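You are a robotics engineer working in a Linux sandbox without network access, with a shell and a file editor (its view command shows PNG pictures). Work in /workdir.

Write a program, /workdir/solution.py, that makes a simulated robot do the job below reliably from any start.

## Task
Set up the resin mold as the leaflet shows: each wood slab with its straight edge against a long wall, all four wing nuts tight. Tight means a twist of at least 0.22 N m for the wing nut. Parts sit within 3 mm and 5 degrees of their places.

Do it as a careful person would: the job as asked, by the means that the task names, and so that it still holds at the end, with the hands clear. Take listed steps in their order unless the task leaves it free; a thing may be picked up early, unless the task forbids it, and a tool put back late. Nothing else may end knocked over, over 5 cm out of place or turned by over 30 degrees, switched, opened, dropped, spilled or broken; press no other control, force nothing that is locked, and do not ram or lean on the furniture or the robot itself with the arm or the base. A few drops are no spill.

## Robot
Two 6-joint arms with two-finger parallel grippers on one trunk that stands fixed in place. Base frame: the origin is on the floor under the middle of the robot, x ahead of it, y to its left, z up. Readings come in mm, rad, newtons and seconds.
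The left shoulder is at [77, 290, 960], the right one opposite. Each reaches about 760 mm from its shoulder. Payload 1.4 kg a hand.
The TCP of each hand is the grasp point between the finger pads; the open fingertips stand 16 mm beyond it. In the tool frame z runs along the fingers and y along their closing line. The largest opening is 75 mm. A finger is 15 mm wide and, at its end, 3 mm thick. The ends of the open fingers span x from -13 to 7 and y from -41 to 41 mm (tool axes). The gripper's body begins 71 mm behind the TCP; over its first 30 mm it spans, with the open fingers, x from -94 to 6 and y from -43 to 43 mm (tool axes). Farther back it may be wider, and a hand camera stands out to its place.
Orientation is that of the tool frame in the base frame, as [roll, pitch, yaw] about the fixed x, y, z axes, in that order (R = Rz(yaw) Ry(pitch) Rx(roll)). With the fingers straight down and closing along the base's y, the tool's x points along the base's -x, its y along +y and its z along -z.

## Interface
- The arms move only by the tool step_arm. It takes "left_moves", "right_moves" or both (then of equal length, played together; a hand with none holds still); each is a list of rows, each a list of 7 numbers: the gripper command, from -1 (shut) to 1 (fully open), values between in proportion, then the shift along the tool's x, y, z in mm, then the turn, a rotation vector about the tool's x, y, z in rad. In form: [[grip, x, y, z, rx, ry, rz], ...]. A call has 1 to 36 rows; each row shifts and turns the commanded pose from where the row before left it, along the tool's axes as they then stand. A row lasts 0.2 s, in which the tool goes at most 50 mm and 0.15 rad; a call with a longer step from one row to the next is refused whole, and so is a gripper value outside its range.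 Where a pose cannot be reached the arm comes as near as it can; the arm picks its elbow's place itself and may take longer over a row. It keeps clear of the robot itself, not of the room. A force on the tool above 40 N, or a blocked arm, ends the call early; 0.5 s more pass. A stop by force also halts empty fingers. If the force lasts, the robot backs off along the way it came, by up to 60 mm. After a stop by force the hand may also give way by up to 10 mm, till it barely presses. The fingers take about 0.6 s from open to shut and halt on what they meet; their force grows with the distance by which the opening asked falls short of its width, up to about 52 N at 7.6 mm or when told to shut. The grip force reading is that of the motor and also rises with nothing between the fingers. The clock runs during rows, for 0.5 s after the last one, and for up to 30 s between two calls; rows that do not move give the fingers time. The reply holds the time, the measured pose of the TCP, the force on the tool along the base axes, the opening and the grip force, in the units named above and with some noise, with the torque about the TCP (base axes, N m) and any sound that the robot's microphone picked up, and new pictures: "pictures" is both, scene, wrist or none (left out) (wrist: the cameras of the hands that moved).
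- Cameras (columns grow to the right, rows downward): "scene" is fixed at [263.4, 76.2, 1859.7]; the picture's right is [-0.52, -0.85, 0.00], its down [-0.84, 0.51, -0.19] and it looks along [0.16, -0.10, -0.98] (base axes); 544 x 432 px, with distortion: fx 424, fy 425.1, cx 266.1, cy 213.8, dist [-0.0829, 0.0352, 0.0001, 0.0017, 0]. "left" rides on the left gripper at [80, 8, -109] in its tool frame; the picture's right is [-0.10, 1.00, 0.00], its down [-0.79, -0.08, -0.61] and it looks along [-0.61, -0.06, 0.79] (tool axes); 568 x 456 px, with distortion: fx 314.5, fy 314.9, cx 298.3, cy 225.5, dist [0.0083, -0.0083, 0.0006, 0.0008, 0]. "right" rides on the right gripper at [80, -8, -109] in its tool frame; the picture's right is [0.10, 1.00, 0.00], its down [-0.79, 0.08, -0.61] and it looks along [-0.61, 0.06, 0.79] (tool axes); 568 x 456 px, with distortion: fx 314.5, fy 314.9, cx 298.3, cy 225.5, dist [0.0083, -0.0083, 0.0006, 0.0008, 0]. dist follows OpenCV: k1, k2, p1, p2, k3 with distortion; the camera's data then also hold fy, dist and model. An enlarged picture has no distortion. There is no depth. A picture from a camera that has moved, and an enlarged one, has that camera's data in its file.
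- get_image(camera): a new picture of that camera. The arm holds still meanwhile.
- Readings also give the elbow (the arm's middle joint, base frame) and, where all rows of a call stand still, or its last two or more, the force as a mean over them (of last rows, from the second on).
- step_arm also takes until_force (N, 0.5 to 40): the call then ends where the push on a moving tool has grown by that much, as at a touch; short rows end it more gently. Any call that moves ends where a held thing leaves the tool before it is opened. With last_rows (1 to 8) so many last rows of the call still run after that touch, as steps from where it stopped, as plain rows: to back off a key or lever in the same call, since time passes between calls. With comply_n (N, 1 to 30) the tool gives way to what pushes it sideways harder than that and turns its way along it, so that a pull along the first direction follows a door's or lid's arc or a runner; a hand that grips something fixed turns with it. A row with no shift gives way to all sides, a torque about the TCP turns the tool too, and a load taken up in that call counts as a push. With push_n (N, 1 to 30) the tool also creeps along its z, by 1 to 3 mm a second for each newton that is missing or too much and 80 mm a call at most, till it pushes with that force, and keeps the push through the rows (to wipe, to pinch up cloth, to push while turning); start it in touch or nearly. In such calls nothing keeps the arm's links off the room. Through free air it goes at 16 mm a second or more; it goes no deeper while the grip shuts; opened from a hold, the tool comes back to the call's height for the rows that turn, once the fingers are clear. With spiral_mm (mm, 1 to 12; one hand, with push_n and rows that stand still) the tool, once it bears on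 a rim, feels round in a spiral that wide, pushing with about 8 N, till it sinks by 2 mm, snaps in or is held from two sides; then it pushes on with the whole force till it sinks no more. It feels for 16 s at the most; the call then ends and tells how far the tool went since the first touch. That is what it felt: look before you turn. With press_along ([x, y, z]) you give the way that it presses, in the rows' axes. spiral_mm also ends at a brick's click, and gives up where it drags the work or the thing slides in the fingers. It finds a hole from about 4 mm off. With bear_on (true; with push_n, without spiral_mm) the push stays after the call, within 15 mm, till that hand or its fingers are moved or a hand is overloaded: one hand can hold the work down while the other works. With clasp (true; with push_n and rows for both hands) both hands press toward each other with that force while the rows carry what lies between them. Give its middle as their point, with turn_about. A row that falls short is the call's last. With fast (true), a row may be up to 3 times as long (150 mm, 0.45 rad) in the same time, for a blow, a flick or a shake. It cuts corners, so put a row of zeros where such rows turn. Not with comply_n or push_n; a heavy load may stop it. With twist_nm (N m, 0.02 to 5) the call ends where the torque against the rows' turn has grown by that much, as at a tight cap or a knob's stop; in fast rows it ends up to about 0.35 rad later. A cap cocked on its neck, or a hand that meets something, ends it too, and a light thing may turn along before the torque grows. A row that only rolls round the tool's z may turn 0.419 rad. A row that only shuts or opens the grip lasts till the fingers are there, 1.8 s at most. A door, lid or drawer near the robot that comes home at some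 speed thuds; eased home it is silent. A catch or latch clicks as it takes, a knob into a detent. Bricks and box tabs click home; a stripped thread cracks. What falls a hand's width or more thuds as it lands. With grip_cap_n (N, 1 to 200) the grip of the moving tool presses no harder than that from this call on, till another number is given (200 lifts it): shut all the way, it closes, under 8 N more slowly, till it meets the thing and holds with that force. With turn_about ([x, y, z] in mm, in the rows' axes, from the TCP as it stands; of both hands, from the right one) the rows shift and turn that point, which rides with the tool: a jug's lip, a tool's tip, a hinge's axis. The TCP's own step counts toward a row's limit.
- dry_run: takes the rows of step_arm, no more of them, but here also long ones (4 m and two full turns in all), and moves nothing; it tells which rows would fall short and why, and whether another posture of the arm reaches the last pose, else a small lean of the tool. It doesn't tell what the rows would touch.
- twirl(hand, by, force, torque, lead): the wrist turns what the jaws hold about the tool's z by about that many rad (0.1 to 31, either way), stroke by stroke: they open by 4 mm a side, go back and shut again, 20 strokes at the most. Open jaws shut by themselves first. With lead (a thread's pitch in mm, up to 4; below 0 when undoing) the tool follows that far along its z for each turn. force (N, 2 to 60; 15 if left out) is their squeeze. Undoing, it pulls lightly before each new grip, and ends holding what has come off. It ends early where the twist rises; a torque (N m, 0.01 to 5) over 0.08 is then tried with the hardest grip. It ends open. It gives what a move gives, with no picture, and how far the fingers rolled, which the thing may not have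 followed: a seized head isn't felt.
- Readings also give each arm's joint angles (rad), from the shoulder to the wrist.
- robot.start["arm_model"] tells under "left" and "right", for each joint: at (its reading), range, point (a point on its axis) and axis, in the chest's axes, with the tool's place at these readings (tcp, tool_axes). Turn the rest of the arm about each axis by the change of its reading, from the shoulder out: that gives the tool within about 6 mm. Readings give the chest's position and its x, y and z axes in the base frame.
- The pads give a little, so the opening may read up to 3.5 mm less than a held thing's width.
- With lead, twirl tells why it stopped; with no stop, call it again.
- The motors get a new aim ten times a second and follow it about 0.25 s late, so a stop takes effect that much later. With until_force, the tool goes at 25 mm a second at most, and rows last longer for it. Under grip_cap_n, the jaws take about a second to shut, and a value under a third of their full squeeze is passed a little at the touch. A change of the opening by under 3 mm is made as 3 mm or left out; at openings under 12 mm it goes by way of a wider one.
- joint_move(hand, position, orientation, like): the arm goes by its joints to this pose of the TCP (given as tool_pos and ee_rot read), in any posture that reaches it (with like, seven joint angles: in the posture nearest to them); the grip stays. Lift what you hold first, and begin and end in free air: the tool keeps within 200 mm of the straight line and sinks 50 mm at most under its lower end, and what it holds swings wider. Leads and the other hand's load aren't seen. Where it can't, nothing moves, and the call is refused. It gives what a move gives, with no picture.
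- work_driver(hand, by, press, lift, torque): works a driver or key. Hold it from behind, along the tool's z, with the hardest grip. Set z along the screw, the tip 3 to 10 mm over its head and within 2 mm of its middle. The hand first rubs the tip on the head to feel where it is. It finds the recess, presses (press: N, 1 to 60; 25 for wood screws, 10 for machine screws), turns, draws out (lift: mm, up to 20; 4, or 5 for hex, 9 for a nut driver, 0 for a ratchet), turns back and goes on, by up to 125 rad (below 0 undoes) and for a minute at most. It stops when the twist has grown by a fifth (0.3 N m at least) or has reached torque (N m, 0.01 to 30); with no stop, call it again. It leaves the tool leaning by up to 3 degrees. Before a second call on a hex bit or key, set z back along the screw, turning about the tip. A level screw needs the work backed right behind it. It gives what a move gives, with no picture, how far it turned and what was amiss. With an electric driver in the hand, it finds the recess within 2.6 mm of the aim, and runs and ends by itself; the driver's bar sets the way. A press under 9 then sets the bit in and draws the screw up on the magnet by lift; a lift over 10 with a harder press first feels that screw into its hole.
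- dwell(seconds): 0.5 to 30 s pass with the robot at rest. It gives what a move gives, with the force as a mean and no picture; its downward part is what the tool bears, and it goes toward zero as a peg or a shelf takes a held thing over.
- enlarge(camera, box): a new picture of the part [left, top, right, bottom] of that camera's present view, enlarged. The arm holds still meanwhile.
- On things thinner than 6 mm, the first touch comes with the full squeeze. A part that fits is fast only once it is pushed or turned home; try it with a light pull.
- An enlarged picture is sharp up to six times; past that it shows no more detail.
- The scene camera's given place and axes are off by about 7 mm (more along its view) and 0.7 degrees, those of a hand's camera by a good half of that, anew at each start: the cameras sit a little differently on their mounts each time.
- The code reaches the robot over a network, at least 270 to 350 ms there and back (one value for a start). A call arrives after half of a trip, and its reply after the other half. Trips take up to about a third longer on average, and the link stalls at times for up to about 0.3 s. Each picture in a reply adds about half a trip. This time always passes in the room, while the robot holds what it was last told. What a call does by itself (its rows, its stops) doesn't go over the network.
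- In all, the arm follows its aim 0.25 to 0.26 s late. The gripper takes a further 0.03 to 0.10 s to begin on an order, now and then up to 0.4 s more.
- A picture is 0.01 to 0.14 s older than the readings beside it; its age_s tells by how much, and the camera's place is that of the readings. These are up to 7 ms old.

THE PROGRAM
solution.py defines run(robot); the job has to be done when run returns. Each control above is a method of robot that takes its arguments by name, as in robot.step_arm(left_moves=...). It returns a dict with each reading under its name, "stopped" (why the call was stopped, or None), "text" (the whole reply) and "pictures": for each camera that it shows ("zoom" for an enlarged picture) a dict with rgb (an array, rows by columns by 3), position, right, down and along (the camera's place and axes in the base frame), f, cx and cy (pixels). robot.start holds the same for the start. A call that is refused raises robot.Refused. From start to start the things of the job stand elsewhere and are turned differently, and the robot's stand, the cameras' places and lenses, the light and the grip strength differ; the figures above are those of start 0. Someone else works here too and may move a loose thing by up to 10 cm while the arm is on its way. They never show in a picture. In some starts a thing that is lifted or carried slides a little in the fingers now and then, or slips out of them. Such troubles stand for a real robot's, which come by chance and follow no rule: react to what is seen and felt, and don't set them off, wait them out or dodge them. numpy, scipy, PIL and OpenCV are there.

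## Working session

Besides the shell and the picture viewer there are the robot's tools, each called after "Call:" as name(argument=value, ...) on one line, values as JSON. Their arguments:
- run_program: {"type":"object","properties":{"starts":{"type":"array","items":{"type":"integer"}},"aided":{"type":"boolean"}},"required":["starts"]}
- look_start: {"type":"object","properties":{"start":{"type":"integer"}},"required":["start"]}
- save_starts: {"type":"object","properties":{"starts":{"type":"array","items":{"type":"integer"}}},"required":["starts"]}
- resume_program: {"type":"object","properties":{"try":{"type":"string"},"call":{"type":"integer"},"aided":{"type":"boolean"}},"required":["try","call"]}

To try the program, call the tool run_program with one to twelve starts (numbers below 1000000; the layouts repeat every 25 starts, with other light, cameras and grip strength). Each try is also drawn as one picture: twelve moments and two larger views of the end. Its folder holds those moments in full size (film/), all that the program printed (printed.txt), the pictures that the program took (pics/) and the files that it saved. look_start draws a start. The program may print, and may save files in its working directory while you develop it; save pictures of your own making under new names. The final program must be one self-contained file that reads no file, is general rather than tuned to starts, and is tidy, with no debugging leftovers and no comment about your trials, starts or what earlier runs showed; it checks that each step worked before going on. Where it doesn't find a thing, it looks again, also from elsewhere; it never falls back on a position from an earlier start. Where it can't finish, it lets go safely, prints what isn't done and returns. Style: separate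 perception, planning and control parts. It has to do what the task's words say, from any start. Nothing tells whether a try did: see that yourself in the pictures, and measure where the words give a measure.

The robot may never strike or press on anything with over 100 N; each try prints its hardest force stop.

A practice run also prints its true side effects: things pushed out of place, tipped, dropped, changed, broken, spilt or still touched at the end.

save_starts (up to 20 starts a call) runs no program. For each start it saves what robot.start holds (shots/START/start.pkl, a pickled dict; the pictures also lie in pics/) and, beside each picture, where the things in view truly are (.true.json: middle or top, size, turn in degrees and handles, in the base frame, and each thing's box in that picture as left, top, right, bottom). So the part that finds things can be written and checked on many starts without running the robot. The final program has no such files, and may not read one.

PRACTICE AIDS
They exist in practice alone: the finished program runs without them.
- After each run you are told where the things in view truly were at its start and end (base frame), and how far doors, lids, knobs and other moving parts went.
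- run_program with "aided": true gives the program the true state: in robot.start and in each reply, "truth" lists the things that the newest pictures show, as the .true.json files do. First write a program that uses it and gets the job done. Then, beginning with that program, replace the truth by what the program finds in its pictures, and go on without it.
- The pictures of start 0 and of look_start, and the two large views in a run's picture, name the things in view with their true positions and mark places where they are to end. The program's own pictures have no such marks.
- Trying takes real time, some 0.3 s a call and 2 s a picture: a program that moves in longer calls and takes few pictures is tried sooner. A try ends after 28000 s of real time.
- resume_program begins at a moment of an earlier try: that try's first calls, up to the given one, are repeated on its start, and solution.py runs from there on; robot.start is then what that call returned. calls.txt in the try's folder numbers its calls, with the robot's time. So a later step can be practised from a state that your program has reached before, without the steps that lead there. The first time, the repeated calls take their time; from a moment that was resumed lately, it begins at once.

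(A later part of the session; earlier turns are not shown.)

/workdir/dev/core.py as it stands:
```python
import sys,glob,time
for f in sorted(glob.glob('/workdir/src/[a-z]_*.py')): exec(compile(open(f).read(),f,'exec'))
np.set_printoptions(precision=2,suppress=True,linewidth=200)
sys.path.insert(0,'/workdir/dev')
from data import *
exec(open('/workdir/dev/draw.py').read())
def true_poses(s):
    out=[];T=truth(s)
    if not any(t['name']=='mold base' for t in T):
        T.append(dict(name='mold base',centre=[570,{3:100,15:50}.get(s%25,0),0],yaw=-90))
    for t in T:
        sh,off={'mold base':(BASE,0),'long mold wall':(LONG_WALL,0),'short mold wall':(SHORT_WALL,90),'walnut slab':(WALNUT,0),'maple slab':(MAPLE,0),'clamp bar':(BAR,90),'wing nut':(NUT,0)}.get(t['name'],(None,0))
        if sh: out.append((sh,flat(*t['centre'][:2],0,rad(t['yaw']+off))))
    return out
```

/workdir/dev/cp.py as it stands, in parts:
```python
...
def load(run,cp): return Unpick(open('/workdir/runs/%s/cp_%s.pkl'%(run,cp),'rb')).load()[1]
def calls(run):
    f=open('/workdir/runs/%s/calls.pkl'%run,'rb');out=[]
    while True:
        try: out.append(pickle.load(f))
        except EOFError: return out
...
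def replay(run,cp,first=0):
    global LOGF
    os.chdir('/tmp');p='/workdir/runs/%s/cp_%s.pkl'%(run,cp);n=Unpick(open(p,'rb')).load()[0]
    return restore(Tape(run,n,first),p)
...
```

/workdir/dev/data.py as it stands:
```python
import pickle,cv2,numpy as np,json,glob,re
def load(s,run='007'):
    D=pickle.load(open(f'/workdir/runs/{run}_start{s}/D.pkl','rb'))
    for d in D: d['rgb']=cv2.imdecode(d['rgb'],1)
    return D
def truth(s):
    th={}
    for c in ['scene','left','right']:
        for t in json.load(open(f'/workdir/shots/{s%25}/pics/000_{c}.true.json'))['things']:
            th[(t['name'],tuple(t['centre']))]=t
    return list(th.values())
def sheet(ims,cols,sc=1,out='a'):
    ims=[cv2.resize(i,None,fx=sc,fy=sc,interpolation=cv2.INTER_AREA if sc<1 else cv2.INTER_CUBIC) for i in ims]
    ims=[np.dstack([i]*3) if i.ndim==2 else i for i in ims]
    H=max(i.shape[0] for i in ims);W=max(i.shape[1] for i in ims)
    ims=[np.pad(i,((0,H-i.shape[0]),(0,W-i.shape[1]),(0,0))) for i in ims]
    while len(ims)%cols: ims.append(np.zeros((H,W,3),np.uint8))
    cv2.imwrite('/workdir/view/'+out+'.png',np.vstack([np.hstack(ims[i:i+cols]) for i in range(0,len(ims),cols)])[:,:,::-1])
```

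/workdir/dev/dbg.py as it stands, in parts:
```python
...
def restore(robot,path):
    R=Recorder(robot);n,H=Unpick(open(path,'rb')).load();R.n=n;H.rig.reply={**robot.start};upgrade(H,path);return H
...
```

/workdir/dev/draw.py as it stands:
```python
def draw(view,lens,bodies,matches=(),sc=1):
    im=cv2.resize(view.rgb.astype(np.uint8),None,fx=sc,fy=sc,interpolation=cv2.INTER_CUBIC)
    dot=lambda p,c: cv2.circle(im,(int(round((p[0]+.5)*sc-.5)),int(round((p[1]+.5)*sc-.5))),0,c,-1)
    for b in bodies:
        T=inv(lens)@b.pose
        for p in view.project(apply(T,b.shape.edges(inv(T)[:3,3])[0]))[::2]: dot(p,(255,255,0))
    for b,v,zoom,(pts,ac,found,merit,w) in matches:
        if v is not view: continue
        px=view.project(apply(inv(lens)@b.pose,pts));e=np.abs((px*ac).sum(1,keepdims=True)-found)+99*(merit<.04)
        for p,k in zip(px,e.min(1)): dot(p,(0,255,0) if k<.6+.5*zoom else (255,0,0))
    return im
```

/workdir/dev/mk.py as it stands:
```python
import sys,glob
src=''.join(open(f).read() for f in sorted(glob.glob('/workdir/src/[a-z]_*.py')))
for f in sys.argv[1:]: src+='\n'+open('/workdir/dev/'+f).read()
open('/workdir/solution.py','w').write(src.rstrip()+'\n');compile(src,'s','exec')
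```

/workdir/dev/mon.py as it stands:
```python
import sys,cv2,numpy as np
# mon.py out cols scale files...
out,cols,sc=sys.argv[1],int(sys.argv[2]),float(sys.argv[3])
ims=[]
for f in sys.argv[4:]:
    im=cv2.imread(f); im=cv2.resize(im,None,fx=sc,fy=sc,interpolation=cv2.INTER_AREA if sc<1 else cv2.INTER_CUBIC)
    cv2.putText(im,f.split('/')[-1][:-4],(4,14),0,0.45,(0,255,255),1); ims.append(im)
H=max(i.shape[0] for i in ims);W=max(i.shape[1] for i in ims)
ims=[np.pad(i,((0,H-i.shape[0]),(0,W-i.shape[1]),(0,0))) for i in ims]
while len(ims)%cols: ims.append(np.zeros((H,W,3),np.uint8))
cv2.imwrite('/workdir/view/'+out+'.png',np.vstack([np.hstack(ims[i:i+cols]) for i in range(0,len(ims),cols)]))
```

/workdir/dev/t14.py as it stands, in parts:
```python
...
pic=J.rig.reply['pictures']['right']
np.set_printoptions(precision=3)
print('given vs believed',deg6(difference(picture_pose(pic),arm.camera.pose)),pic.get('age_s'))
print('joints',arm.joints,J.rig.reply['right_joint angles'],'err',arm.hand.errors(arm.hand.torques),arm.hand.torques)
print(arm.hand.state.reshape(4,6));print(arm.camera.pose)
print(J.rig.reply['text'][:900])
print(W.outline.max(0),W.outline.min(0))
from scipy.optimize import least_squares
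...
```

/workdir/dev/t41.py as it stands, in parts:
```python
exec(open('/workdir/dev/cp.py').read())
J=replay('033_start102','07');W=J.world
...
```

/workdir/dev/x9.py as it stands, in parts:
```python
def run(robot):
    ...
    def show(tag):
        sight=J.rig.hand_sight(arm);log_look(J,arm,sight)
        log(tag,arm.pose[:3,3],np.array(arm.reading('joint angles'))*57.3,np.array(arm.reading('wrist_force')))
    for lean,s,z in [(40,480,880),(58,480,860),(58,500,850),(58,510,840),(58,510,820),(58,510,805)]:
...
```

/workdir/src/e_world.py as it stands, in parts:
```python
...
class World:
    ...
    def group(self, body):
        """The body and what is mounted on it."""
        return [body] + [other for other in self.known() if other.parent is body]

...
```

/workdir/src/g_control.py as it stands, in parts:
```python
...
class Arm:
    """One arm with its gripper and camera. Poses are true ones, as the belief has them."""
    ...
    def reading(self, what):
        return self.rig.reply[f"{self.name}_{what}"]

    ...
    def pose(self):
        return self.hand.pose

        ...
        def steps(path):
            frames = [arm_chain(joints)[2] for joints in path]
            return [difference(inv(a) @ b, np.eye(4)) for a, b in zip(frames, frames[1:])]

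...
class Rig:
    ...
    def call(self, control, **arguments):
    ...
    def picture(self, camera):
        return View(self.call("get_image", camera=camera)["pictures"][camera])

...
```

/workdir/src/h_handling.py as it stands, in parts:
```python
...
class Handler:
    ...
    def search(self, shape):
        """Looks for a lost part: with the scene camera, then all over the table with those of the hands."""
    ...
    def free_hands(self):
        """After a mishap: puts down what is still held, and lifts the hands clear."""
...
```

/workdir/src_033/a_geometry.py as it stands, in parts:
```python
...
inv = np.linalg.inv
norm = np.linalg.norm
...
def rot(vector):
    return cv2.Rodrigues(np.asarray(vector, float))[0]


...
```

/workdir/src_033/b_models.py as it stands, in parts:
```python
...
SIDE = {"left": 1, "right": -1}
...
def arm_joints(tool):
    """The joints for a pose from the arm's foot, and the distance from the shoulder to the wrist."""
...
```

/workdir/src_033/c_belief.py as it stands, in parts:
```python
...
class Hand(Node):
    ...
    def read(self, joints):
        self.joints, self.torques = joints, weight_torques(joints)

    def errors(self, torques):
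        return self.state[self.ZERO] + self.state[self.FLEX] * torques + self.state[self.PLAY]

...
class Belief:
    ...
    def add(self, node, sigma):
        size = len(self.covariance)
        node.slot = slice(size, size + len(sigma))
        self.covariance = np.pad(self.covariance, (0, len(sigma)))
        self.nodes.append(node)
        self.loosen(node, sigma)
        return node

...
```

View /workdir/view/a.png

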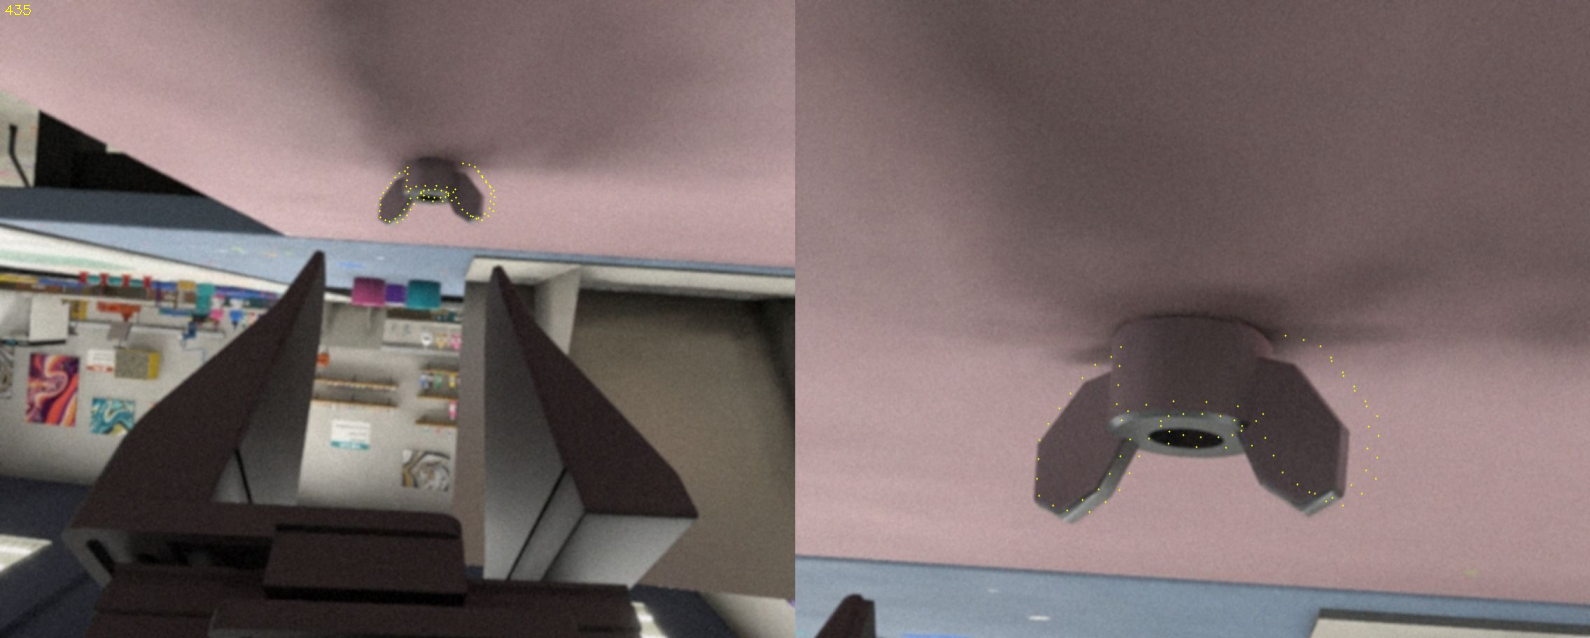

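```bash
cd /workdir; grep -n "STEP 14" -A900 runs/033_start111/log.txt | grep -v "try wing" | cut -d- -f2- | cut -c1-200 | head -70; grep -n "JOINT_LIMITS =" -B6 -A3 src/b_models.py
```

```text
521:454 STEP 14 a wing nut
454 plan wing nut right True 3.1 [ 453.2 -207.2] [ 444. -215.]
457    look r 440 0.64 win 440 0.64
457    found wing nut False 0.65 [ 450.2 -207.7    1.1    3.     1.8   29.2] False
459    text: right hand out of reach, approached as far as the arm can: row 2 (row 2: joint 4 at its end (1 is at the shoulder); short by 4.0 mm and 0.035 rad)
460    text: right hand out of reach, approached as far as the arm can: row 3 (row 3: joint 4 at its end (1 is at the shoulder); short by 8.0 mm and 0.035 rad)
461   lower [-15.5  -3.7   1.   -1.3   6.   -0.3]
462   shut 0.0 36.0
462 MISHAP the fingers did not close on the wing nut
471    found wing nut False 0.83 [ 446.7 -222.    -0.    -0.     0.    34.4] False
471 survey lost []
471 plan wing nut right True 2.4 [ 446.3 -220.7] [ 444. -215.]
473    look r 382 0.89 
477   lower [-14.6  -4.2   1.2  -0.6   1.6  -0.7]
478   shut 0.0 36.0
478 MISHAP the fingers did not close on the wing nut
480    text: right hand out of reach, approached as far as the arm can: row 1 (row 1: the arm can't take that pose from this posture; short by 0.0 mm and 0.105 rad)
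487    found wing nut False 0.97 [ 445.9 -225.4    0.     0.    -0.    21.5] False
487 survey lost []
487 plan wing nut right True 3.7 [ 445.6 -225.7] [ 444. -215.]
489    look r 357 0.89 
493   lower [46.2  9.5  2.4 -1.3  4.7 -0.1]
494   shut 0.0 36.0
494 MISHAP the fingers did not close on the wing nut
503    found wing nut False 1.00 [ 463.4 -227.4    0.     0.     0.    23.4] False
503 survey lost []
503 plan wing nut right False 4.6 [ 463.6 -227.4] [ 466. -215.]
505    look r 145 0.92 
510   lower [-39.7 -10.    1.3  -0.3   0.7  -0. ]
511   shut 0.0 36.0
511 MISHAP the fingers did not close on the wing nut
520    found wing nut False 1.00 [ 463.4 -227.4    0.     0.     0.    23.3] False
520 survey lost []
520 plan wing nut right False 5.0 [ 463.5 -227.3] [ 466. -215.]
522    look r 0 0.00 
522    found wing nut True 0.63 [830.6 546.   -0.   -0.    0.   58.6] False
522 MISHAP the wing nut is not where it was
525 MISHAP the wing nut is out of reach
528 MISHAP the wing nut is out of reach
531 MISHAP the wing nut is out of reach
236-SIDE = {"left": 1, "right": -1}
237-FULL_OPENING, FINGERTIP = 75.0, 16.0
238-DOWN = np.diag([-1.0, 1.0, -1.0])
239-UPPER_ARM, FOREARM, WRIST = 264.0, np.array([-60.0, 0.0, 245.0]), 74.0
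240-TOOL = np.array([44.0, 0.0, 166.3])  # from the wrist's centre to the TCP, in the tool's axes
241-# The joints: azimuth, shoulder, elbow, wrist pitch, wrist tilt, roll.
242:JOINT_LIMITS = np.array([[-2.5, -1.5, 0.3, -1.536, -1.53, -2.06], [2.5, 2.06, 3.05, 1.536, 1.53, 2.06]])
243-
244-
245-class FingerShape:
```

```bash
cd /workdir; cat > dev/t42.py <<'EOF'
exec(open('/workdir/dev/cp.py').read())
np.set_printoptions(precision=3,suppress=True,linewidth=200)
J=replay('033_start111','14');a=J.arms[1]
print('errors',a.hand.errors(a.hand.torques))
old=Arm.drive
def drive(s,aims,**k):
    try: old(s,aims,**k)
    finally:
        if aims and s.name=='right': print(REC.n,'aim',aims[-1],'sag',s.sag[1:4],'got',s.joints,np.round(s.reading('joint angles'),3)[[4]], s.pose[:3,3].round(0))
Arm.drive=drive
def log(*a): pass
step=list(J.steps())[14][1]
for i in range(3):
  try:
    if i: J.free_hands()
    step()
  except Mishap as m: print(m)
EOF
python dev/t42.py 2>&1 | cut -c1-200 | head -40; grep -E "ALERT|MISHAP|STEP|plan" runs/033_start111/log.txt | sed -n '20,50p' | cut -c1-120
```

```text
errors [ 0.001  0.03  -0.009  0.093 -0.015 -0.012]
456 aim [ 0.294  1.247  0.725  1.472 -0.056  0.219] sag [ 0.005 -0.002 -0.002] got [ 0.297  1.219  0.788  1.361 -0.051  0.216] [1.361] [ 461. -201.  786.]
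458 aim [ 0.272  1.396  0.498  1.622 -0.01   0.261] sag [ 0.013 -0.04   0.072] got [ 0.284  1.308  0.65   1.328 -0.023  0.249] [1.325] [ 488. -196.  766.]
459 aim [ 0.271  1.44   0.425  1.773 -0.005  0.267] sag [ 0.057 -0.113  0.223] got [ 0.283  1.306  0.666  1.329 -0.021  0.251] [1.332] [ 484. -198.  765.]
460 aim [ 0.27   1.472  0.365  1.88  -0.002  0.27 ] sag [ 0.089 -0.173  0.33 ] got [ 0.283  1.307  0.674  1.336 -0.022  0.251] [1.337] [ 480. -199.  764.]
461 aim [0.27  1.533 0.315 1.941 0.002 0.272] sag [ 0.121 -0.238  0.434] got [ 0.284  1.309  0.695  1.346 -0.023  0.257] [1.346] [ 473. -201.  761.]
the fingers did not close on the wing nut
463 aim [ 0.275  1.428  0.47   1.785 -0.005  0.27 ] sag [ 0.121 -0.238  0.434] got [ 0.283  1.277  0.761  1.357 -0.02   0.256] [1.358] [ 460. -205.  766.]
465 aim [ 0.277  1.372  0.504  1.825 -0.011  0.266] sag [ 0.121 -0.238  0.434] got [ 0.287  1.2    0.836  1.38  -0.027  0.25 ] [1.379] [ 449. -207.  788.]
466 aim [-0.897  0.034  1.842  1.468  0.016  0.05 ] sag [ 0.165 -0.299  0.438] got [-1.028  0.026  2.192  1.058  0.189  0.236] [1.058] [ 174. -430.  899.]
472 aim [ 0.382  1.267  0.464  1.852 -0.208  0.174] sag [ 0.063 -0.339  0.422] got [ 0.398  0.976  0.987  1.383 -0.242  0.142] [1.384] [ 440. -196.  857.]
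474 aim [ 0.3    1.439  0.385  1.813 -0.091  0.284] sag [ 0.214 -0.463  0.451] got [ 0.314  1.217  0.773  1.361 -0.124  0.262] [1.363] [ 469. -207.  790.]
475 aim [ 0.283  1.428  0.456  1.797 -0.065  0.308] sag [ 0.212 -0.405  0.447] got [ 0.294  1.23   0.791  1.363 -0.09   0.291] [1.367] [ 462. -213.  782.]
476 aim [ 0.28   1.405  0.488  1.794 -0.063  0.311] sag [ 0.204 -0.374  0.443] got [ 0.294  1.237  0.8    1.371 -0.092  0.29 ] [1.37] [ 457. -214.  779.]
477 aim [ 0.278  1.45   0.524  1.746 -0.06   0.313] sag [ 0.192 -0.346  0.436] got [ 0.291  1.299  0.743  1.348 -0.088  0.306] [1.347] [ 466. -213.  760.]
the fingers did not close on the wing nut
479 aim [ 0.287  1.498  0.378  1.785 -0.05   0.312] sag [ 0.192 -0.346  0.436] got [ 0.294  1.311  0.692  1.33  -0.07   0.296] [1.33] [ 478. -205.  760.]
481 aim [ 0.288  1.478  0.318  1.796 -0.061  0.311] sag [ 0.192 -0.346  0.436] got [ 0.296  1.085  1.035  1.149 -0.083  0.297] [1.148] [ 465. -210.  781.]
482 aim [-0.896  0.209  1.54   1.61   0.023  0.049] sag [ 0.341 -0.601  0.58 ] got [-1.138  0.182  2.052  1.071  0.282  0.353] [1.07] [ 183. -467.  894.]
488 aim [ 0.401  1.366  0.198  2.027 -0.205 -0.077] sag [ 0.13  -0.544  0.555] got [ 0.429  0.785  1.259  1.221 -0.255 -0.116] [1.22] [ 416. -184.  865.]
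490 aim [ 0.254  1.69  -0.105  2.128 -0.03   0.1  ] sag [ 0.437 -0.901  0.727] got [ 0.267  1.036  1.119  1.217 -0.049  0.082] [1.216] [ 432. -216.  794.]
491 aim [ 0.228  1.833 -0.326  2.253 -0.01   0.131] sag [ 0.58  -1.122  0.851] got [ 0.237  1.05   1.175  1.189 -0.019  0.122] [1.189] [ 420. -227.  779.]
492 aim [ 0.224  1.928 -0.512  2.356 -0.014  0.133] sag [ 0.676 -1.308  0.955] got [ 0.235  1.034  1.294  1.127 -0.018  0.125] [1.127] [ 399. -233.  764.]
493 aim [ 0.222  2.063 -0.748  2.45  -0.02   0.133] sag [ 0.779 -1.553  1.089] got [ 0.232  0.958  1.417  0.977 -0.016  0.125] [0.977] [ 404. -232.  759.]
the fingers did not close on the wing nut
173 STEP 7 the maple slab
173 plan maple slab right True 1.3 [ 571.6 -242.7] [448.7  51.8]
186 STEP 8 the maple slab against its wall
193 STEP 9 a clamp bar
193 plan clamp bar left True 0.0 [452.5 370.6] [415.1 110.2]
205 STEP 10 a clamp bar
205 plan clamp bar left True 3.6 [626.3 436.1] [416.6  -9.4]
206 MISHAP the clamp bar is not where it was
209 plan clamp bar left True 1.4 [589.2 396.2] [416.6  -9.4]
224 STEP 11 a wing nut
236 plan wing nut right False 2.9 [ 419.4 -254. ] [356. -40.]
249 plan wing nut left True 0.0 [356.5 -39.7] [340.6 353.1]
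296 STEP 12 a wing nut
296 plan wing nut right False 3.1 [ 516.2 -316.6] [356. -90.]
310 plan wing nut left True 0.0 [355.  -90.7] [339.8 233.1]
358 STEP 13 a wing nut
358 plan wing nut right False 3.9 [ 585.9 -319.3] [356. -40.]
367 MISHAP the right arm was stopped: stopped in row 13 (right hand): the held thing left the tool; the commanded pose i
368   ALERT dropped wing nut [ 450.1 -170.3  785.9]
377 plan wing nut right False 10.4 [ 751.7 -300.7] [444. -15.]
391 plan wing nut right False 2.2 [459.8 -31.7] [422. -40.]
403 plan wing nut left True 0.0 [421.8 -41.5] [501.1 352.1]
454 STEP 14 a wing nut
454 plan wing nut right True 3.1 [ 453.2 -207.2] [ 444. -215.]
462 MISHAP the fingers did not close on the wing nut
471 plan wing nut right True 2.4 [ 446.3 -220.7] [ 444. -215.]
478 MISHAP the fingers did not close on the wing nut
487 plan wing nut right True 3.7 [ 445.6 -225.7] [ 444. -215.]
494 MISHAP the fingers did not close on the wing nut
503 plan wing nut right False 4.6 [ 463.6 -227.4] [ 466. -215.]
511 MISHAP the fingers did not close on the wing nut
```

```bash
cd /workdir; cat > dev/t44.py <<'EOF'
exec(open('/workdir/dev/cp.py').read())
np.set_printoptions(precision=2,suppress=True,linewidth=200)
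C=calls('033_start111')
for i in list(range(454,464))+[472,474,475]:
    n,k,d=C[i]
    if 'right_tool_pos' in d: print(i,n,len(k.get('right_moves',[])),np.round(d['right_tool_pos'],1),np.round(d['right_joint angles'],3),d['right_wrist_force'],d['right_ft_torque'],d['right_grip_width'])
print(C[0][2]['arm_model']['right'])
print(C[456][2]['text'])
EOF
python dev/t44.py | cut -c1-1500; ls runs/033_start111/ov | tail -8; python dev/mon.py a 1 0.6 runs/033_start111/ov/457.jpg runs/033_start111/ov/473.jpg
```

```text
455 step_arm 0 [ 191.  -465.2  928.4] [-0.89 -0.14  0.    2.15  1.04  1.58 -0.04] [-0.1, 0.2, 0.5] [-0.02, 0.01, 0.01] 51.7
456 step_arm 14 [ 466.4 -194.2  778.1] [ 0.3   1.22  0.    0.79  1.36  1.62 -0.21] [-1.6, -0.7, -1.3] [0.06, -0.12, -0.03] 51.7
458 step_arm 6 [ 494.  -188.5  760.3] [ 0.28  1.31  0.    0.65  1.32  1.59 -0.25] [-2.6, -0.6, -0.3] [0.09, -0.38, -0.01] 51.7
459 step_arm 4 [ 489.9 -190.1  758.4] [ 0.28  1.31  0.    0.66  1.33  1.59 -0.25] [0.8, 0.5, -1.2] [0.08, -0.32, 0.0] 51.7
460 step_arm 4 [ 486.3 -191.3  757.3] [ 0.28  1.31  0.    0.67  1.34  1.59 -0.25] [1.7, 0.6, -2.0] [0.12, -0.37, 0.01] 51.7
461 step_arm 6 [ 478.3 -193.7  753.9] [ 0.28  1.31  0.    0.7   1.35  1.59 -0.26] [3.1, 2.6, 1.5] [0.02, -0.33, 0.06] 51.7
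462 step_arm 1 [ 474.2 -194.2  753.4] [ 0.28  1.31  0.    0.71  1.35  1.59 -0.26] [1.3, 0.2, 0.2] [0.1, -0.32, 0.0] 0.0
463 step_arm 2 [ 464.8 -197.4  758. ] [ 0.28  1.28  0.    0.76  1.36  1.59 -0.26] [2.5, 1.5, -0.7] [0.05, -0.11, 0.0] 0.0
472 step_arm 14 [ 444.5 -188.3  849.2] [ 0.4   0.98  0.    0.98  1.38  1.81 -0.14] [-2.1, 0.1, 0.1] [0.0, -0.01, -0.01] 51.7
474 step_arm 9 [ 474.  -199.2  783. ] [ 0.31  1.22  0.    0.77  1.36  1.7  -0.26] [-0.2, 0.1, -0.7] [0.0, -0.11, 0.01] 51.7
475 step_arm 3 [ 467.4 -205.5  774.3] [ 0.29  1.23  0.    0.79  1.37  1.66 -0.29] [0.8, 0.4, -0.4] [0.0, -0.11, -0.03] 51.7
{'at': [-0.55362, 0.10978, 0.0, 1.80397, 1.23831, 1.58336, -0.55362], 'range': [[-2.58309, 3.01942], [-1.53589, 2.05949], [0.0, 0.0], [0.03491, 3.05433], [-1.53589, 1.53589], [0.03491, 3.10669], [-2.05949, 2.05949]], 'point': [[60.0, -300.0, -40.9], [77.0, -310.5, 0.0], [77.0, -310.5, 0.0], [101.6, -325.7, 262.4], [315.1, -457.6, 236.5], [348.0, -478.0, 162.1], [313.8, -457.4, 127.2]], 'axis': [[0.0, 0.0, 1.0], [0.5258, 0.8506, 0.0], [0.0, 0.0, 0.0], [0.5258, 0.8506, 0.0], [0.5258, 0.8506, 0.0], [-0.8505, 0.5258, 0.0105], [-0.0156, -0.0052, -0.9999]], 'slides': [False, False, False, False, False, False, False], 'tcp': [267.8, -458.1, -3.1], 'tool_axes': [[-0.9999, 0.0, 0.0156], [-0.0001, 1.0, -0.0052], [-0.0156, -0.0052, -0.9999]]}
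clock: 1289.3
left_tool_pos: [136.0, 481.5, 930.7]
left_ee_rot: [3.102, 0.031, -2.031]
left_wrist_force: [0.4, 0.5, 2.1]
left_ft_torque: [0.0, 0.01, -0.01]
left_grip_width: 53.9
left_finger_force: 0.0
left_joint angles: [-1.134, -0.131, 0.0, 2.14, 1.1, 1.611, -0.024]
left_elbow: [53.9, 287.0, 1222.0]
right_tool_pos: [466.4, -194.2, 778.1]
right_ee_rot: [-3.141, -0.232, -2.623]
right_wrist_force: [-1.6, -0.7, -1.3]
right_ft_torque: [0.06, -0.12, -0.03]
right_grip_width: 51.7
right_finger_force: 0.1
right_joint angles: [0.297, 1.218, 0.0, 0.787, 1.361, 1.62, -0.215]
right_elbow: [316.1, -222.0, 1050.9]
right joints allow a turn about the tool's z of: [2.269, -1.745]
chest position: [-0.0, -0.0, 959.9]
chest axes: [[1.0, 0.0, 0.0], [0.0, 1.0, 0.0], [0.0, 0.0, 1.0]]
429.jpg
440.jpg
454.jpg
457.jpg
473.jpg
489.jpg
505.jpg
522.jpg
```

View /workdir/view/a.png

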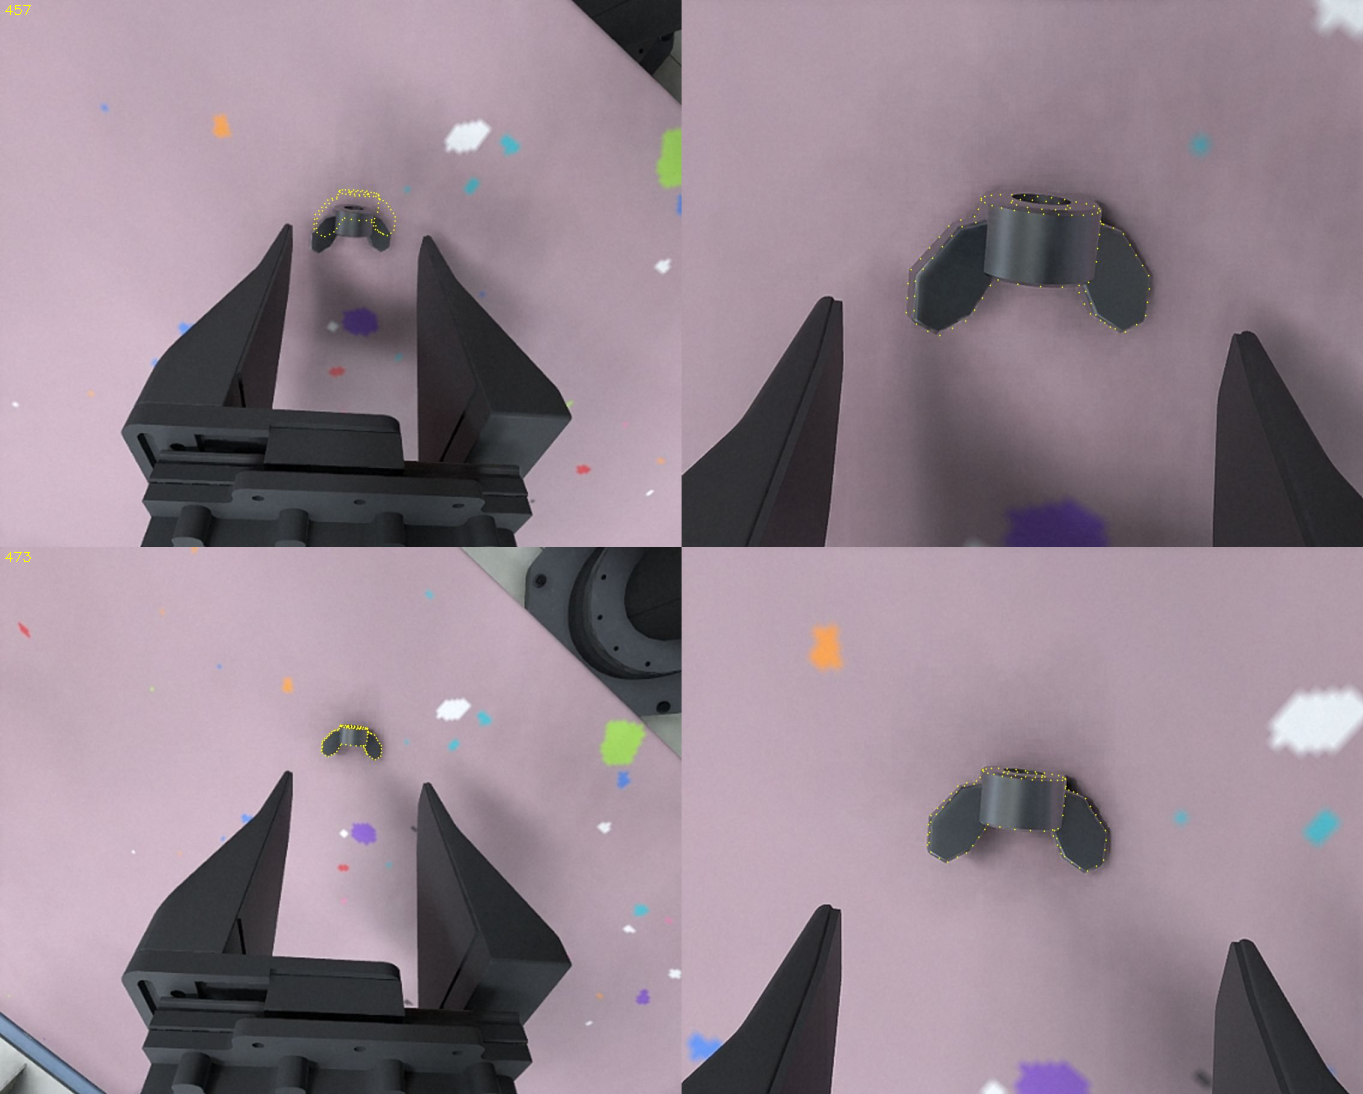

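```bash
cd /workdir; cat > dev/t45.py <<'EOF'
import pickle,glob,re,numpy as np,collections
np.set_printoptions(precision=3,suppress=True,linewidth=200)
Q=[];notes=collections.Counter()
for p in sorted(glob.glob('/workdir/runs/0[23]*/calls.pkl')):
    f=open(p,'rb');i=0
    while True:
        try: n,k,d=pickle.load(f)
        except Exception: break
        for s in ('left','right'):
            if s+'_moves' in k:
                q=np.array(d[s+'_joint angles'])[[0,1,3,4,5,6]];q[0]*=1;Q.append(q)
                m=re.search(r'out of reach.*?: row \d+ \(row \d+: ([^;(]*)',d['text'])
                if m: notes[p.split('/')[3],m.group(1)]+=1
        i+=1
Q=np.array(Q);print(len(Q))
for pc in (0,.1,1,99,99.9,100): print(pc,np.percentile(Q,pc,axis=0))
print(notes)
print(np.sort(Q[:,3])[::-1][:120:4])
EOF
python dev/t45.py
```

```text
13151
0 [-1.569 -0.183  0.    -0.88   0.709 -1.979]
0.1 [-1.449 -0.131  0.035 -0.686  0.759 -1.932]
1 [-1.163 -0.105  0.546 -0.024  1.016 -1.772]
99 [0.919 1.335 2.337 1.283 2.036 1.866]
99.9 [1.065 1.626 2.583 1.478 2.498 1.983]
100 [1.079 1.726 2.712 1.534 2.555 2.009]
Counter({('033_start108', 'joint 3 at its end '): 8, ('033_start108', 'the arm is stretched'): 5, ('023_start37', 'joint 4 at its end '): 3, ('033_start111', 'joint 4 at its end '): 2, ('023_start33', 'the arm is stretched'): 1, ('033_start111', "the arm can't take that pose from this posture"): 1})
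[1.534 1.522 1.487 1.478 1.464 1.463 1.454 1.45  1.421 1.403 1.395 1.382 1.37  1.363 1.36  1.358 1.351 1.347 1.346 1.337 1.332 1.33  1.326 1.325 1.321 1.314 1.309 1.302 1.297 1.293]
```

```bash
cd /workdir; cat > dev/t45.py <<'EOF'
import pickle,glob,re,numpy as np,collections
np.set_printoptions(precision=2,suppress=True,linewidth=200)
for p in sorted(glob.glob('/workdir/runs/0[23]*/calls.pkl')):
    f=open(p,'rb');i=0;best=None
    while True:
        try: n,k,d=pickle.load(f)
        except Exception: break
        for s in ('left','right'):
            if s+'_moves' in k:
                q=np.array(d[s+'_joint angles'])[[0,1,3,4,5,6]]
                if q[3]>1.31 and (best is None or q[3]>best[2][3]): best=(i,s,q,d[s+'_ft_torque'])
        i+=1
    if best: print(p.split('/')[3],*best)
EOF
python dev/t45.py; grep -n "joint 4" -B8 -A8 runs/023_start37/log.txt | grep -v try | cut -c1-170 | head -40
```

```text
020_start3 14 right [ 0.81  0.89  0.56  1.48  1.55 -0.  ] [0.03, -0.03, 0.02]
022_start1 15 right [ 0.88  0.98  0.45  1.51  1.55 -0.01] [-0.03, 0.03, -0.01]
022_start12 16 right [ 0.89  0.93  0.53  1.46  1.55 -0.  ] [-0.02, 0.0, 0.0]
023_start26 14 right [ 0.9   0.86  0.61  1.46  1.55 -0.01] [0.05, 0.0, 0.02]
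023_start37 214 right [ 0.61  0.6   1.04  1.53  1.56 -0.16] [0.04, -0.03, -0.01]
023_start38 15 right [ 0.99  0.94  0.53  1.46  1.55 -0.01] [0.0, -0.03, -0.01]
023_start46 15 right [ 1.06  1.    0.4   1.52  1.55 -0.01] [0.0, 0.01, 0.02]
024_start0 106 left [ 0.47  0.92  0.81  1.38  1.55 -0.68] [-0.03, -0.03, -0.01]
024_start13 15 right [1.01 0.89 0.59 1.44 1.55 0.01] [0.01, -0.02, 0.02]
024_start3 14 right [ 0.81  0.92  0.5   1.5   1.55 -0.  ] [0.02, -0.05, 0.0]
024_start5 13 right [ 0.89  0.96  0.48  1.48  1.56 -0.  ] [0.04, -0.04, 0.01]
025_start13 15 right [ 1.01  0.95  0.5   1.48  1.55 -0.  ] [0.01, -0.02, 0.0]
026_start13 15 right [ 1.01  0.93  0.54  1.46  1.55 -0.01] [-0.02, -0.01, -0.02]
027_start13 15 right [1.02 0.95 0.49 1.48 1.55 0.  ] [-0.03, 0.0, -0.01]
028_start5 13 right [0.9  0.94 0.55 1.45 1.56 0.02] [-0.02, -0.01, 0.02]
030_start3 14 right [0.82 0.88 0.59 1.45 1.56 0.02] [0.04, 0.01, 0.02]
031_start37 15 right [ 0.89  0.9   0.55  1.48  1.55 -0.  ] [0.02, 0.0, -0.01]
031_start38 15 right [ 0.99  0.92  0.54  1.46  1.55 -0.01] [0.0, 0.02, -0.03]
031_start52 14 right [ 0.83  0.93  0.53  1.47  1.55 -0.01] [0.01, -0.05, -0.01]
031_start55 14 right [0.9  0.94 0.52 1.46 1.55 0.  ] [0.05, -0.04, -0.05]
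031_start65 419 left [-0.21  1.07  0.77  1.38  1.52  0.68] [0.02, -0.04, 0.03]
031_start71 16 right [ 1.06  0.85  0.61  1.46  1.55 -0.01] [0.0, 0.0, 0.02]
033_start101 14 right [ 0.86  0.88  0.6   1.45  1.55 -0.01] [0.01, -0.03, -0.01]
033_start102 14 right [ 0.82  0.9   0.58  1.45  1.55 -0.  ] [0.01, -0.04, -0.02]
033_start105 14 right [ 0.87  0.89  0.58  1.45  1.56 -0.01] [-0.02, 0.01, 0.03]
033_start109 474 right [ 0.62  1.1   1.06  1.4   1.63 -0.13] [0.02, -0.01, 0.02]
033_start111 498 right [-1.16  0.33  1.52  1.44  1.31 -0.37] [0.0, 0.03, 0.0]
200-190    look r 400 0.86 
201-190 MISHAP the wing nut is out of reach
202-193 MISHAP the wing nut is out of reach
203-196 MISHAP the wing nut is out of reach
204-199 MISHAP the wing nut is out of reach
205-202 MISHAP the wing nut is out of reach
206-205 MISHAP the wing nut is out of reach
207-208 MISHAP the wing nut is out of reach
208:211    text: right hand out of reach, approached as far as the arm can: row 3 (row 3: joint 4 at its end (1 is at the shoulder); short by 5.0 mm and 0.0 rad)
209-211 MISHAP the wing nut is out of reach
210:212    text: right hand out of reach, approached as far as the arm can: row 1 (row 1: joint 4 at its end (1 is at the shoulder); short by 16.0 mm and 0.017 rad)
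211:214    text: right hand out of reach, approached as far as the arm can: row 2 (row 2: joint 4 at its end (1 is at the shoulder); short by 6.0 mm and 0.0 rad)
```

```bash
cd /workdir; cat > dev/t46.py <<'EOF'
exec(open('/workdir/dev/core.py').read())
import pickle,glob
np.set_printoptions(precision=2,suppress=True,linewidth=200)
rp=lambda d,s:pose(Rotation.from_euler('xyz',d[s+'_ee_rot']).as_matrix(),d[s+'_tool_pos'])
A=[]
for p in sorted(glob.glob('/workdir/runs/03[13]*/calls.pkl')):
    f=open(p,'rb');i=-1;cmd={};bad=0
    while True:
        try: n,k,d=pickle.load(f)
        except Exception: break
        i+=1
        if not cmd: cmd={s:rp(d,s) for s in SIDE};chest=d['chest position']
        for s in SIDE:
            if s+'_moves' in k:
                for r in k[s+'_moves']: cmd[s]=cmd[s]@pose(rot(np.array(r[4:])),r[1:4])
                if d['stopped']: cmd[s]=rp(d,s);continue
                if 'out of reach' in d['text']: bad=1
                if bad: continue
                foot=inv(pose(position=np.add(chest,(60,300*SIDE[s],0))))
                (a,sa),(b,sb)=arm_joints(foot@cmd[s]),arm_joints(foot@rp(d,s))
                A.append((p.split('/')[3],i,s,a,b,sa,d[s+'_ft_torque'],d[s+'_wrist_force']))
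L=np.array([(x[3]-x[4])[1:4].sum() for x in A]);print(len(L),np.percentile(L,[0,.1,1,50,99,99.9,100]))
for j in np.argsort(-abs(L))[:14]: x=A[j];print(x[0],x[1],x[2][0],x[3][1:],x[4][1:4],'%.0f %.2f'%(x[5],L[j]),x[6],x[7])
print()
for j in np.argsort([-x[3][3] for x in A])[:22]: x=A[j];print(x[0],x[1],x[2][0],x[3][1:],x[4][1:4],'%.0f %.2f'%(x[5],L[j]))
EOF
python dev/t46.py
```

```text
8505 [-0.3  -0.26 -0.16 -0.    0.08  0.22  0.24]
031_start38 543 l [1.   1.   0.85 0.08 0.06] [1.01 1.05 1.08] 480 -0.30 [0.02, 0.16, -0.57] [-11.6, -4.1, -1.4]
031_start38 542 l [ 1.01  1.    0.85 -0.09  0.1 ] [1.02 1.04 1.08] 480 -0.29 [0.27, 0.07, -0.59] [-8.7, 3.5, -0.1]
031_start38 541 l [1.01 1.   0.85 0.04 0.07] [1.02 1.05 1.08] 480 -0.29 [0.02, 0.1, -0.53] [-9.8, -3.1, -0.3]
031_start38 544 l [ 1.01  0.99  0.86 -0.12  0.11] [1.01 1.05 1.07] 481 -0.29 [0.13, 0.11, -0.55] [-8.8, 5.9, 0.3]
031_start38 545 l [1.02 0.99 0.85 0.11 0.05] [1.02 1.03 1.08] 481 -0.28 [-0.16, 0.14, -0.65] [-11.4, -4.7, -1.3]
031_start52 473 l [1.02 0.97 0.63 0.04 0.31] [1.04 1.   0.86] 482 -0.28 [-0.27, 0.19, -0.66] [-8.2, 8.0, -0.8]
031_start38 531 l [ 1.02  0.98  0.87 -0.04  0.08] [1.02 1.04 1.08] 482 -0.28 [-0.05, -0.3, -0.58] [-12.6, 2.4, -1.1]
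031_start38 540 l [ 1.02  0.99  0.87 -0.07  0.09] [1.02 1.04 1.08] 481 -0.27 [0.18, 0.04, -0.51] [-8.6, 2.7, 0.8]
031_start65 511 l [1.06 0.91 0.66 0.08 0.33] [1.07 0.95 0.88] 488 -0.27 [-0.36, 0.2, -0.49] [-7.6, 4.9, 1.1]
031_start65 560 l [1.05 0.93 0.66 0.09 0.32] [1.06 0.96 0.88] 486 -0.26 [-0.32, 0.13, -0.52] [-8.1, 4.8, 1.9]
031_start65 539 l [1.05 0.94 0.65 0.09 0.33] [1.07 0.95 0.88] 485 -0.26 [-0.37, 0.11, -0.58] [-8.1, 6.5, 2.1]
031_start71 437 l [ 0.81  1.37  0.66 -0.05  0.04] [0.81 1.44 0.85] 436 -0.26 [-0.1, -0.17, -0.52] [-11.1, 1.3, -0.3]
031_start38 530 l [ 1.02  0.99  0.88 -0.01  0.07] [1.01 1.06 1.07] 480 -0.25 [0.11, 0.42, -0.21] [-8.0, 0.1, 1.1]
031_start71 477 l [ 0.81  1.37  0.67 -0.02  0.04] [0.82 1.43 0.86] 436 -0.25 [-0.05, -0.06, -0.61] [-10.4, -0.8, 0.7]

033_start111 458 r [ 1.4   0.5   1.62 -0.01  0.26] [1.31 0.65 1.33] 512 0.23
031_start37 15 r [0.92 0.52 1.49 0.02 0.  ] [0.9  0.55 1.48] 511 0.01
031_start55 14 r [0.96 0.49 1.48 0.02 0.  ] [0.94 0.53 1.46] 512 0.00
031_start52 14 r [0.95 0.51 1.48 0.02 0.01] [0.93 0.53 1.47] 512 0.00
033_start111 456 r [ 1.25  0.72  1.47 -0.06  0.22] [1.22 0.79 1.36] 501 0.08
033_start101 14 r [0.91 0.56 1.47 0.02 0.01] [0.88 0.6  1.46] 510 0.00
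031_start71 16 r [0.88 0.59 1.47 0.02 0.01] [0.85 0.62 1.45] 508 0.01
033_start105 14 r [0.92 0.55 1.47 0.02 0.01] [0.89 0.59 1.45] 510 0.01
033_start102 14 r [0.92 0.55 1.46 0.02 0.01] [0.9  0.59 1.44] 510 0.01
031_start38 15 r [0.92 0.55 1.46 0.02 0.01] [0.92 0.54 1.47] 510 0.01
033_start105 408 l [1.09 0.71 1.43 0.02 0.76] [1.1  0.73 1.42] 502 -0.02
031_start55 401 l [1.09 0.7  1.42 0.02 0.7 ] [1.11 0.71 1.42] 503 -0.02
031_start52 395 l [ 1.08  0.71  1.42 -0.01  0.54] [1.11 0.71 1.42] 502 -0.02
033_start109 474 r [ 1.07  1.05  1.41 -0.07  0.12] [1.1  1.06 1.4 ] 474 -0.02
031_start55 465 l [1.07 0.73 1.41 0.01 0.69] [1.09 0.73 1.4 ] 501 -0.03
033_start102 74 l [0.99 0.87 1.4  0.18 1.99] [1.01 0.88 1.4 ] 491 -0.02
031_start52 78 l [0.98 0.87 1.4  0.17 2.  ] [1.01 0.86 1.41] 491 -0.02
033_start111 15 r [0.84 0.7  1.4  0.01 0.01] [0.84 0.68 1.4 ] 503 0.01
033_start101 382 l [ 1.05  0.78  1.39 -0.02  0.68] [1.07 0.81 1.38] 497 -0.03
031_start52 80 l [1.02 0.88 1.38 0.17 2.  ] [1.03 0.86 1.39] 490 -0.01
031_start65 419 l [ 1.05  0.77  1.37 -0.05  0.67] [1.07 0.77 1.38] 498 -0.03
031_start52 462 l [1.05 0.78 1.36 0.   0.52] [1.06 0.8  1.35] 498 -0.02
```

```bash
cd /workdir; awk '$1>=520 && $1<=550' runs/031_start38/log.txt | grep -v try | cut -c1-140 | head -40;  awk '$1>=430 && $1<=440' runs/031_start71/log.txt | grep -v try | cut -c1-140 | head -20
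```

```text
523    look l 1316 0.86 win 293 0.45
523   nut seen 0.9 [-0.2  0.1  0.1 -0.1  0.  22.3] 308.9 0.9
523 checkpoint 15
523 STEP 15 putting the mold back
524    look l 1280 0.96 
527   lower [ 0.2  0.7  1.   0.1 -0.1  0.5]
528   tow [118.4  -0.6] 9.0 [-0.4 -0.   0.1 -0.5]
529   tow [61.6 -2.6] 9.4 [-0.7 -0.3 -0.3  2.9]
530   tow [ 7.2 -1.8] 10.1 [-0.6 -0.2 -1.   2.8]
531   tow [ 5.1 -0.8] 10.7 [-0.7 -0.1 -1.   2.6]
534    look l 1246 0.93 map 55 0.57 win 100 0.63
534   towed [-13.6   0.7   0.3   0.    0.   -4.4]
535    look l 1306 0.94 map 59 0.60
537   lower [ 0.9 -0.4 -0.3  0.   0.2 -0. ]
538   tow [9.1 0.5] 9.0 [-0.3  0.  -0.   4.7]
539   tow [ 5.9 -2.5] 9.7 [-0.8 -0.3 -1.3  3.4]
540   tow [6.  1.3] 10.3 [-0.8  0.2 -1.5  3.7]
541   tow [ 5.6 -3.2] 10.9 [-1.1 -0.4 -1.3  3.5]
542   tow [6.  2.3] 11.4 [-1.1  0.3 -1.4  3.7]
543   tow [ 5.4 -4.3] 11.8 [-1.1 -0.5 -1.2  3.3]
544   tow [5.7 3.4] 12.0 [-1.2  0.3 -1.1  3.7]
545   tow [ 2.9 -5.4] 12.0 [-0.8 -0.7 -1.   3.5]
546   tow [4.4 4.3] 11.8 [-1.2  0.3 -1.   3.9]
547   tow [ 2.6 -6.1] 11.5 [-1.4 -0.7 -0.6  3.3]
548   tow [4.1 5.7] 11.1 [-1.   0.5 -0.7  3.7]
549   tow [ 2.9 -5.6] 10.7 [-0.5 -0.7 -0.5  3.1]
550   tow [3.3 4.9] 10.4 [-0.8  0.5 -1.1  3.7]
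430    look l 1327 0.86 win 301 0.45
430   nut seen 1.4 [-0.1  0.   0.3 -0.   0.1 22.7] 320.7 0.9
430 checkpoint 15
430 STEP 15 putting the mold back
431    look l 1149 0.98 
434   lower [ 2.  -0.1  0.7  0.  -0.1  0.3]
435   tow [64.9 -2.1] 9.0 [-1.4 -0.   0.   0.4]
436   tow [ 6.1 -1. ] 9.1 [-2.   0.   0.1  3.6]
437   tow [ 5.5 -0.1] 9.8 [-2.   0.1 -1.1  3.3]
440    look l 1188 0.96 
440   towed [-13.3   0.9   1.2   0.    0.   -4.3]
```

```bash
cd /workdir; python - <<'EOF'
s=open('dev/t46.py').read()
s=s.replace("if bad: continue","if bad or k.get('pictures')!='wrist': continue").replace("d[s+'_wrist_force']))","d[s+'_wrist_force'],norm((cmd[s]-rp(d,s))[:3,3])))")
s=s[:s.index("L=np.array")]+'''
np.set_printoptions(precision=3)
D=np.array([x[8] for x in A]);print(len(D),np.percentile(D,[50,90,99,99.9,100]))
J=np.array([x[3]-x[4] for x in A]);print(np.percentile(J,[0,.2,50,99.8,100],axis=0))
for j in np.argsort(-D)[:10]: x=A[j];print(x[0],x[1],x[2][0],x[3]-x[4],'%.0f %.1f'%(x[5],D[j]),x[7])
'''
open('dev/t47.py','w').write(s)
EOF
python dev/t47.py
```

```text
2613 [ 5.969 12.14  18.39  22.621 23.751]
[[-0.018 -0.077 -0.082 -0.066 -0.019 -0.036]
 [-0.014 -0.051 -0.045 -0.041 -0.017 -0.03 ]
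 [ 0.    -0.008 -0.004  0.    -0.001 -0.002]
 [ 0.013  0.03   0.072  0.025  0.014  0.013]
 [ 0.019  0.037  0.087  0.11   0.016  0.015]]
031_start37 122 l [ 0.001 -0.031 -0.008 -0.008  0.007 -0.001] 504 23.8 [-0.1, 0.2, -2.0]
033_start110 76 l [ 0.001 -0.021 -0.03   0.006  0.004 -0.001] 472 23.2 [-2.0, 0.3, -2.6]
033_start101 72 l [ 0.002 -0.026 -0.014 -0.009  0.002 -0.001] 477 22.9 [-0.9, 0.7, -1.3]
033_start109 89 l [ 0.002 -0.036 -0.007 -0.004 -0.003  0.003] 484 22.5 [0.1, -0.3, -1.3]
033_start100 73 l [-0.002 -0.026 -0.022  0.004 -0.002  0.002] 479 22.2 [0.3, -0.9, -2.0]
031_start38 191 l [-0.001 -0.028 -0.017  0.006  0.009 -0.004] 487 21.7 [0.8, -0.5, -1.5]
033_start100 407 r [ 0.    -0.033 -0.006  0.018  0.006 -0.011] 487 20.9 [-1.7, 0.3, 0.1]
031_start71 141 l [ 0.001 -0.026 -0.022  0.012 -0.001 -0.003] 483 20.7 [-0.1, -0.5, -1.6]
033_start109 200 r [-0.002 -0.024 -0.02   0.005 -0.004 -0.008] 468 20.6 [0.4, -0.2, -2.2]
033_start110 25 l [-0.    -0.024 -0.019 -0.    -0.001 -0.003] 483 20.3 [-0.2, 0.5, -2.6]
```

```bash
cd /workdir; cat > dev/x13.py <<'EOF'
def run(robot):
    H=restore(robot,'/workdir/runs/033_start111/cp_14.pkl');a=H.arms[1]
    np.set_printoptions(precision=3)
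    def go(q,look=False):
        try: a.drive([np.array(q)],ease=True,pace=25,look=look)
        except Mishap as m: log(m)
        H.rig.call('dwell',seconds=0.5)
        log(np.array(q),a.joints,a.pose[:3,3].round(),a.reading('wrist_force'),a.reading('ft_torque'))
    go([0.294,0.9,0.9,1.2,-0.056,0.219])
    go([0.294,0.9,0.9,1.47,-0.056,0.219])
    go([0.294,1.1,0.725,1.47,-0.056,0.219])
    go([0.294,1.247,0.725,1.3,-0.056,0.219])
    go([0.294,1.247,0.725,1.4,-0.056,0.219])
    go([0.294,1.247,0.725,1.472,-0.056,0.219])
    H.rig.picture('scene')
    go([0.294,1.247,0.725,1.472,-0.056,0.8])
    go([0.294,1.247,0.725,1.472,-0.056,-0.5])
    go([0.0,1.247,0.725,1.472,-0.056,0.219])
    go([0.0,0.9,0.9,1.2,-0.056,0.219])
EOF
python dev/mk.py dbg.py x13.py; grep "checkpoint 14" runs/033_start111/log.txt
```

```text
454 checkpoint 14
```

Call:
resume_program(try="033_start111", call=454)

```text
start 111: the program ran to its end; ended at 1315 s after 21 calls; force stops 0; side effects: none; picture: runs/037_start111/film.png
truly, at the start (base frame, mm): long mold wall middle [559.0, 241.0, 753.0], turned -10.0 degrees; short mold wall middle [425.0, 108.0, 753.0], turned 4.0 degrees; walnut slab middle [550.0, -138.0, 749.0], turned -3.0 degrees; clamp bar middle [454.0, 372.0, 749.0], turned -92.0 degrees; long mold wall middle [514.0, 309.0, 753.0], turned -1.0 degrees; short mold wall middle [407.0, -58.0, 753.0], turned -172.0 degrees; maple slab middle [578.0, -242.0, 749.0], turned 8.0 degrees; clamp bar middle [628.0, 438.0, 749.0], turned 163.0 degrees; wing nut middle [425.0, -253.0, 750.0], turned -31.0 degrees; wing nut middle [523.0, -315.0, 750.0], turned 175.0 degrees; wing nut middle [593.0, -317.0, 750.0], turned 158.0 degrees; wing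 nut middle [759.0, -298.0, 750.0], turned -77.0 degrees; mold base middle [570.0, 50.0, 772.0], turned -90.0 degrees
truly, at the end (base frame, mm): long mold wall middle [504.0, 293.0, 768.0], turned 90.0 degrees; short mold wall middle [421.0, 408.0, 768.0], turned 91.0 degrees; walnut slab middle [376.0, 290.0, 764.0], turned -89.0 degrees; clamp bar middle [422.0, 353.0, 782.0], turned -90.0 degrees; long mold wall middle [341.0, 291.0, 768.0], turned -89.0 degrees; short mold wall middle [423.0, 176.0, 768.0], turned 90.0 degrees; maple slab middle [470.0, 291.0, 764.0], turned 90.0 degrees; clamp bar middle [424.0, 232.0, 782.0], turned 90.0 degrees; wing nut middle [342.0, 232.0, 801.0], turned -137.0 degrees; wing nut middle [459.0, -208.0, 748.0], turned -61.0 degrees; wing nut middle [503.0, 354.0, 801.0], turned -118.0 degrees; mold base middle [423.0, 293.0, 772.0], turned -90.0 degrees; mold leaflet middle [819.0, 50.0, 873.0], turned -90.0 degrees
```

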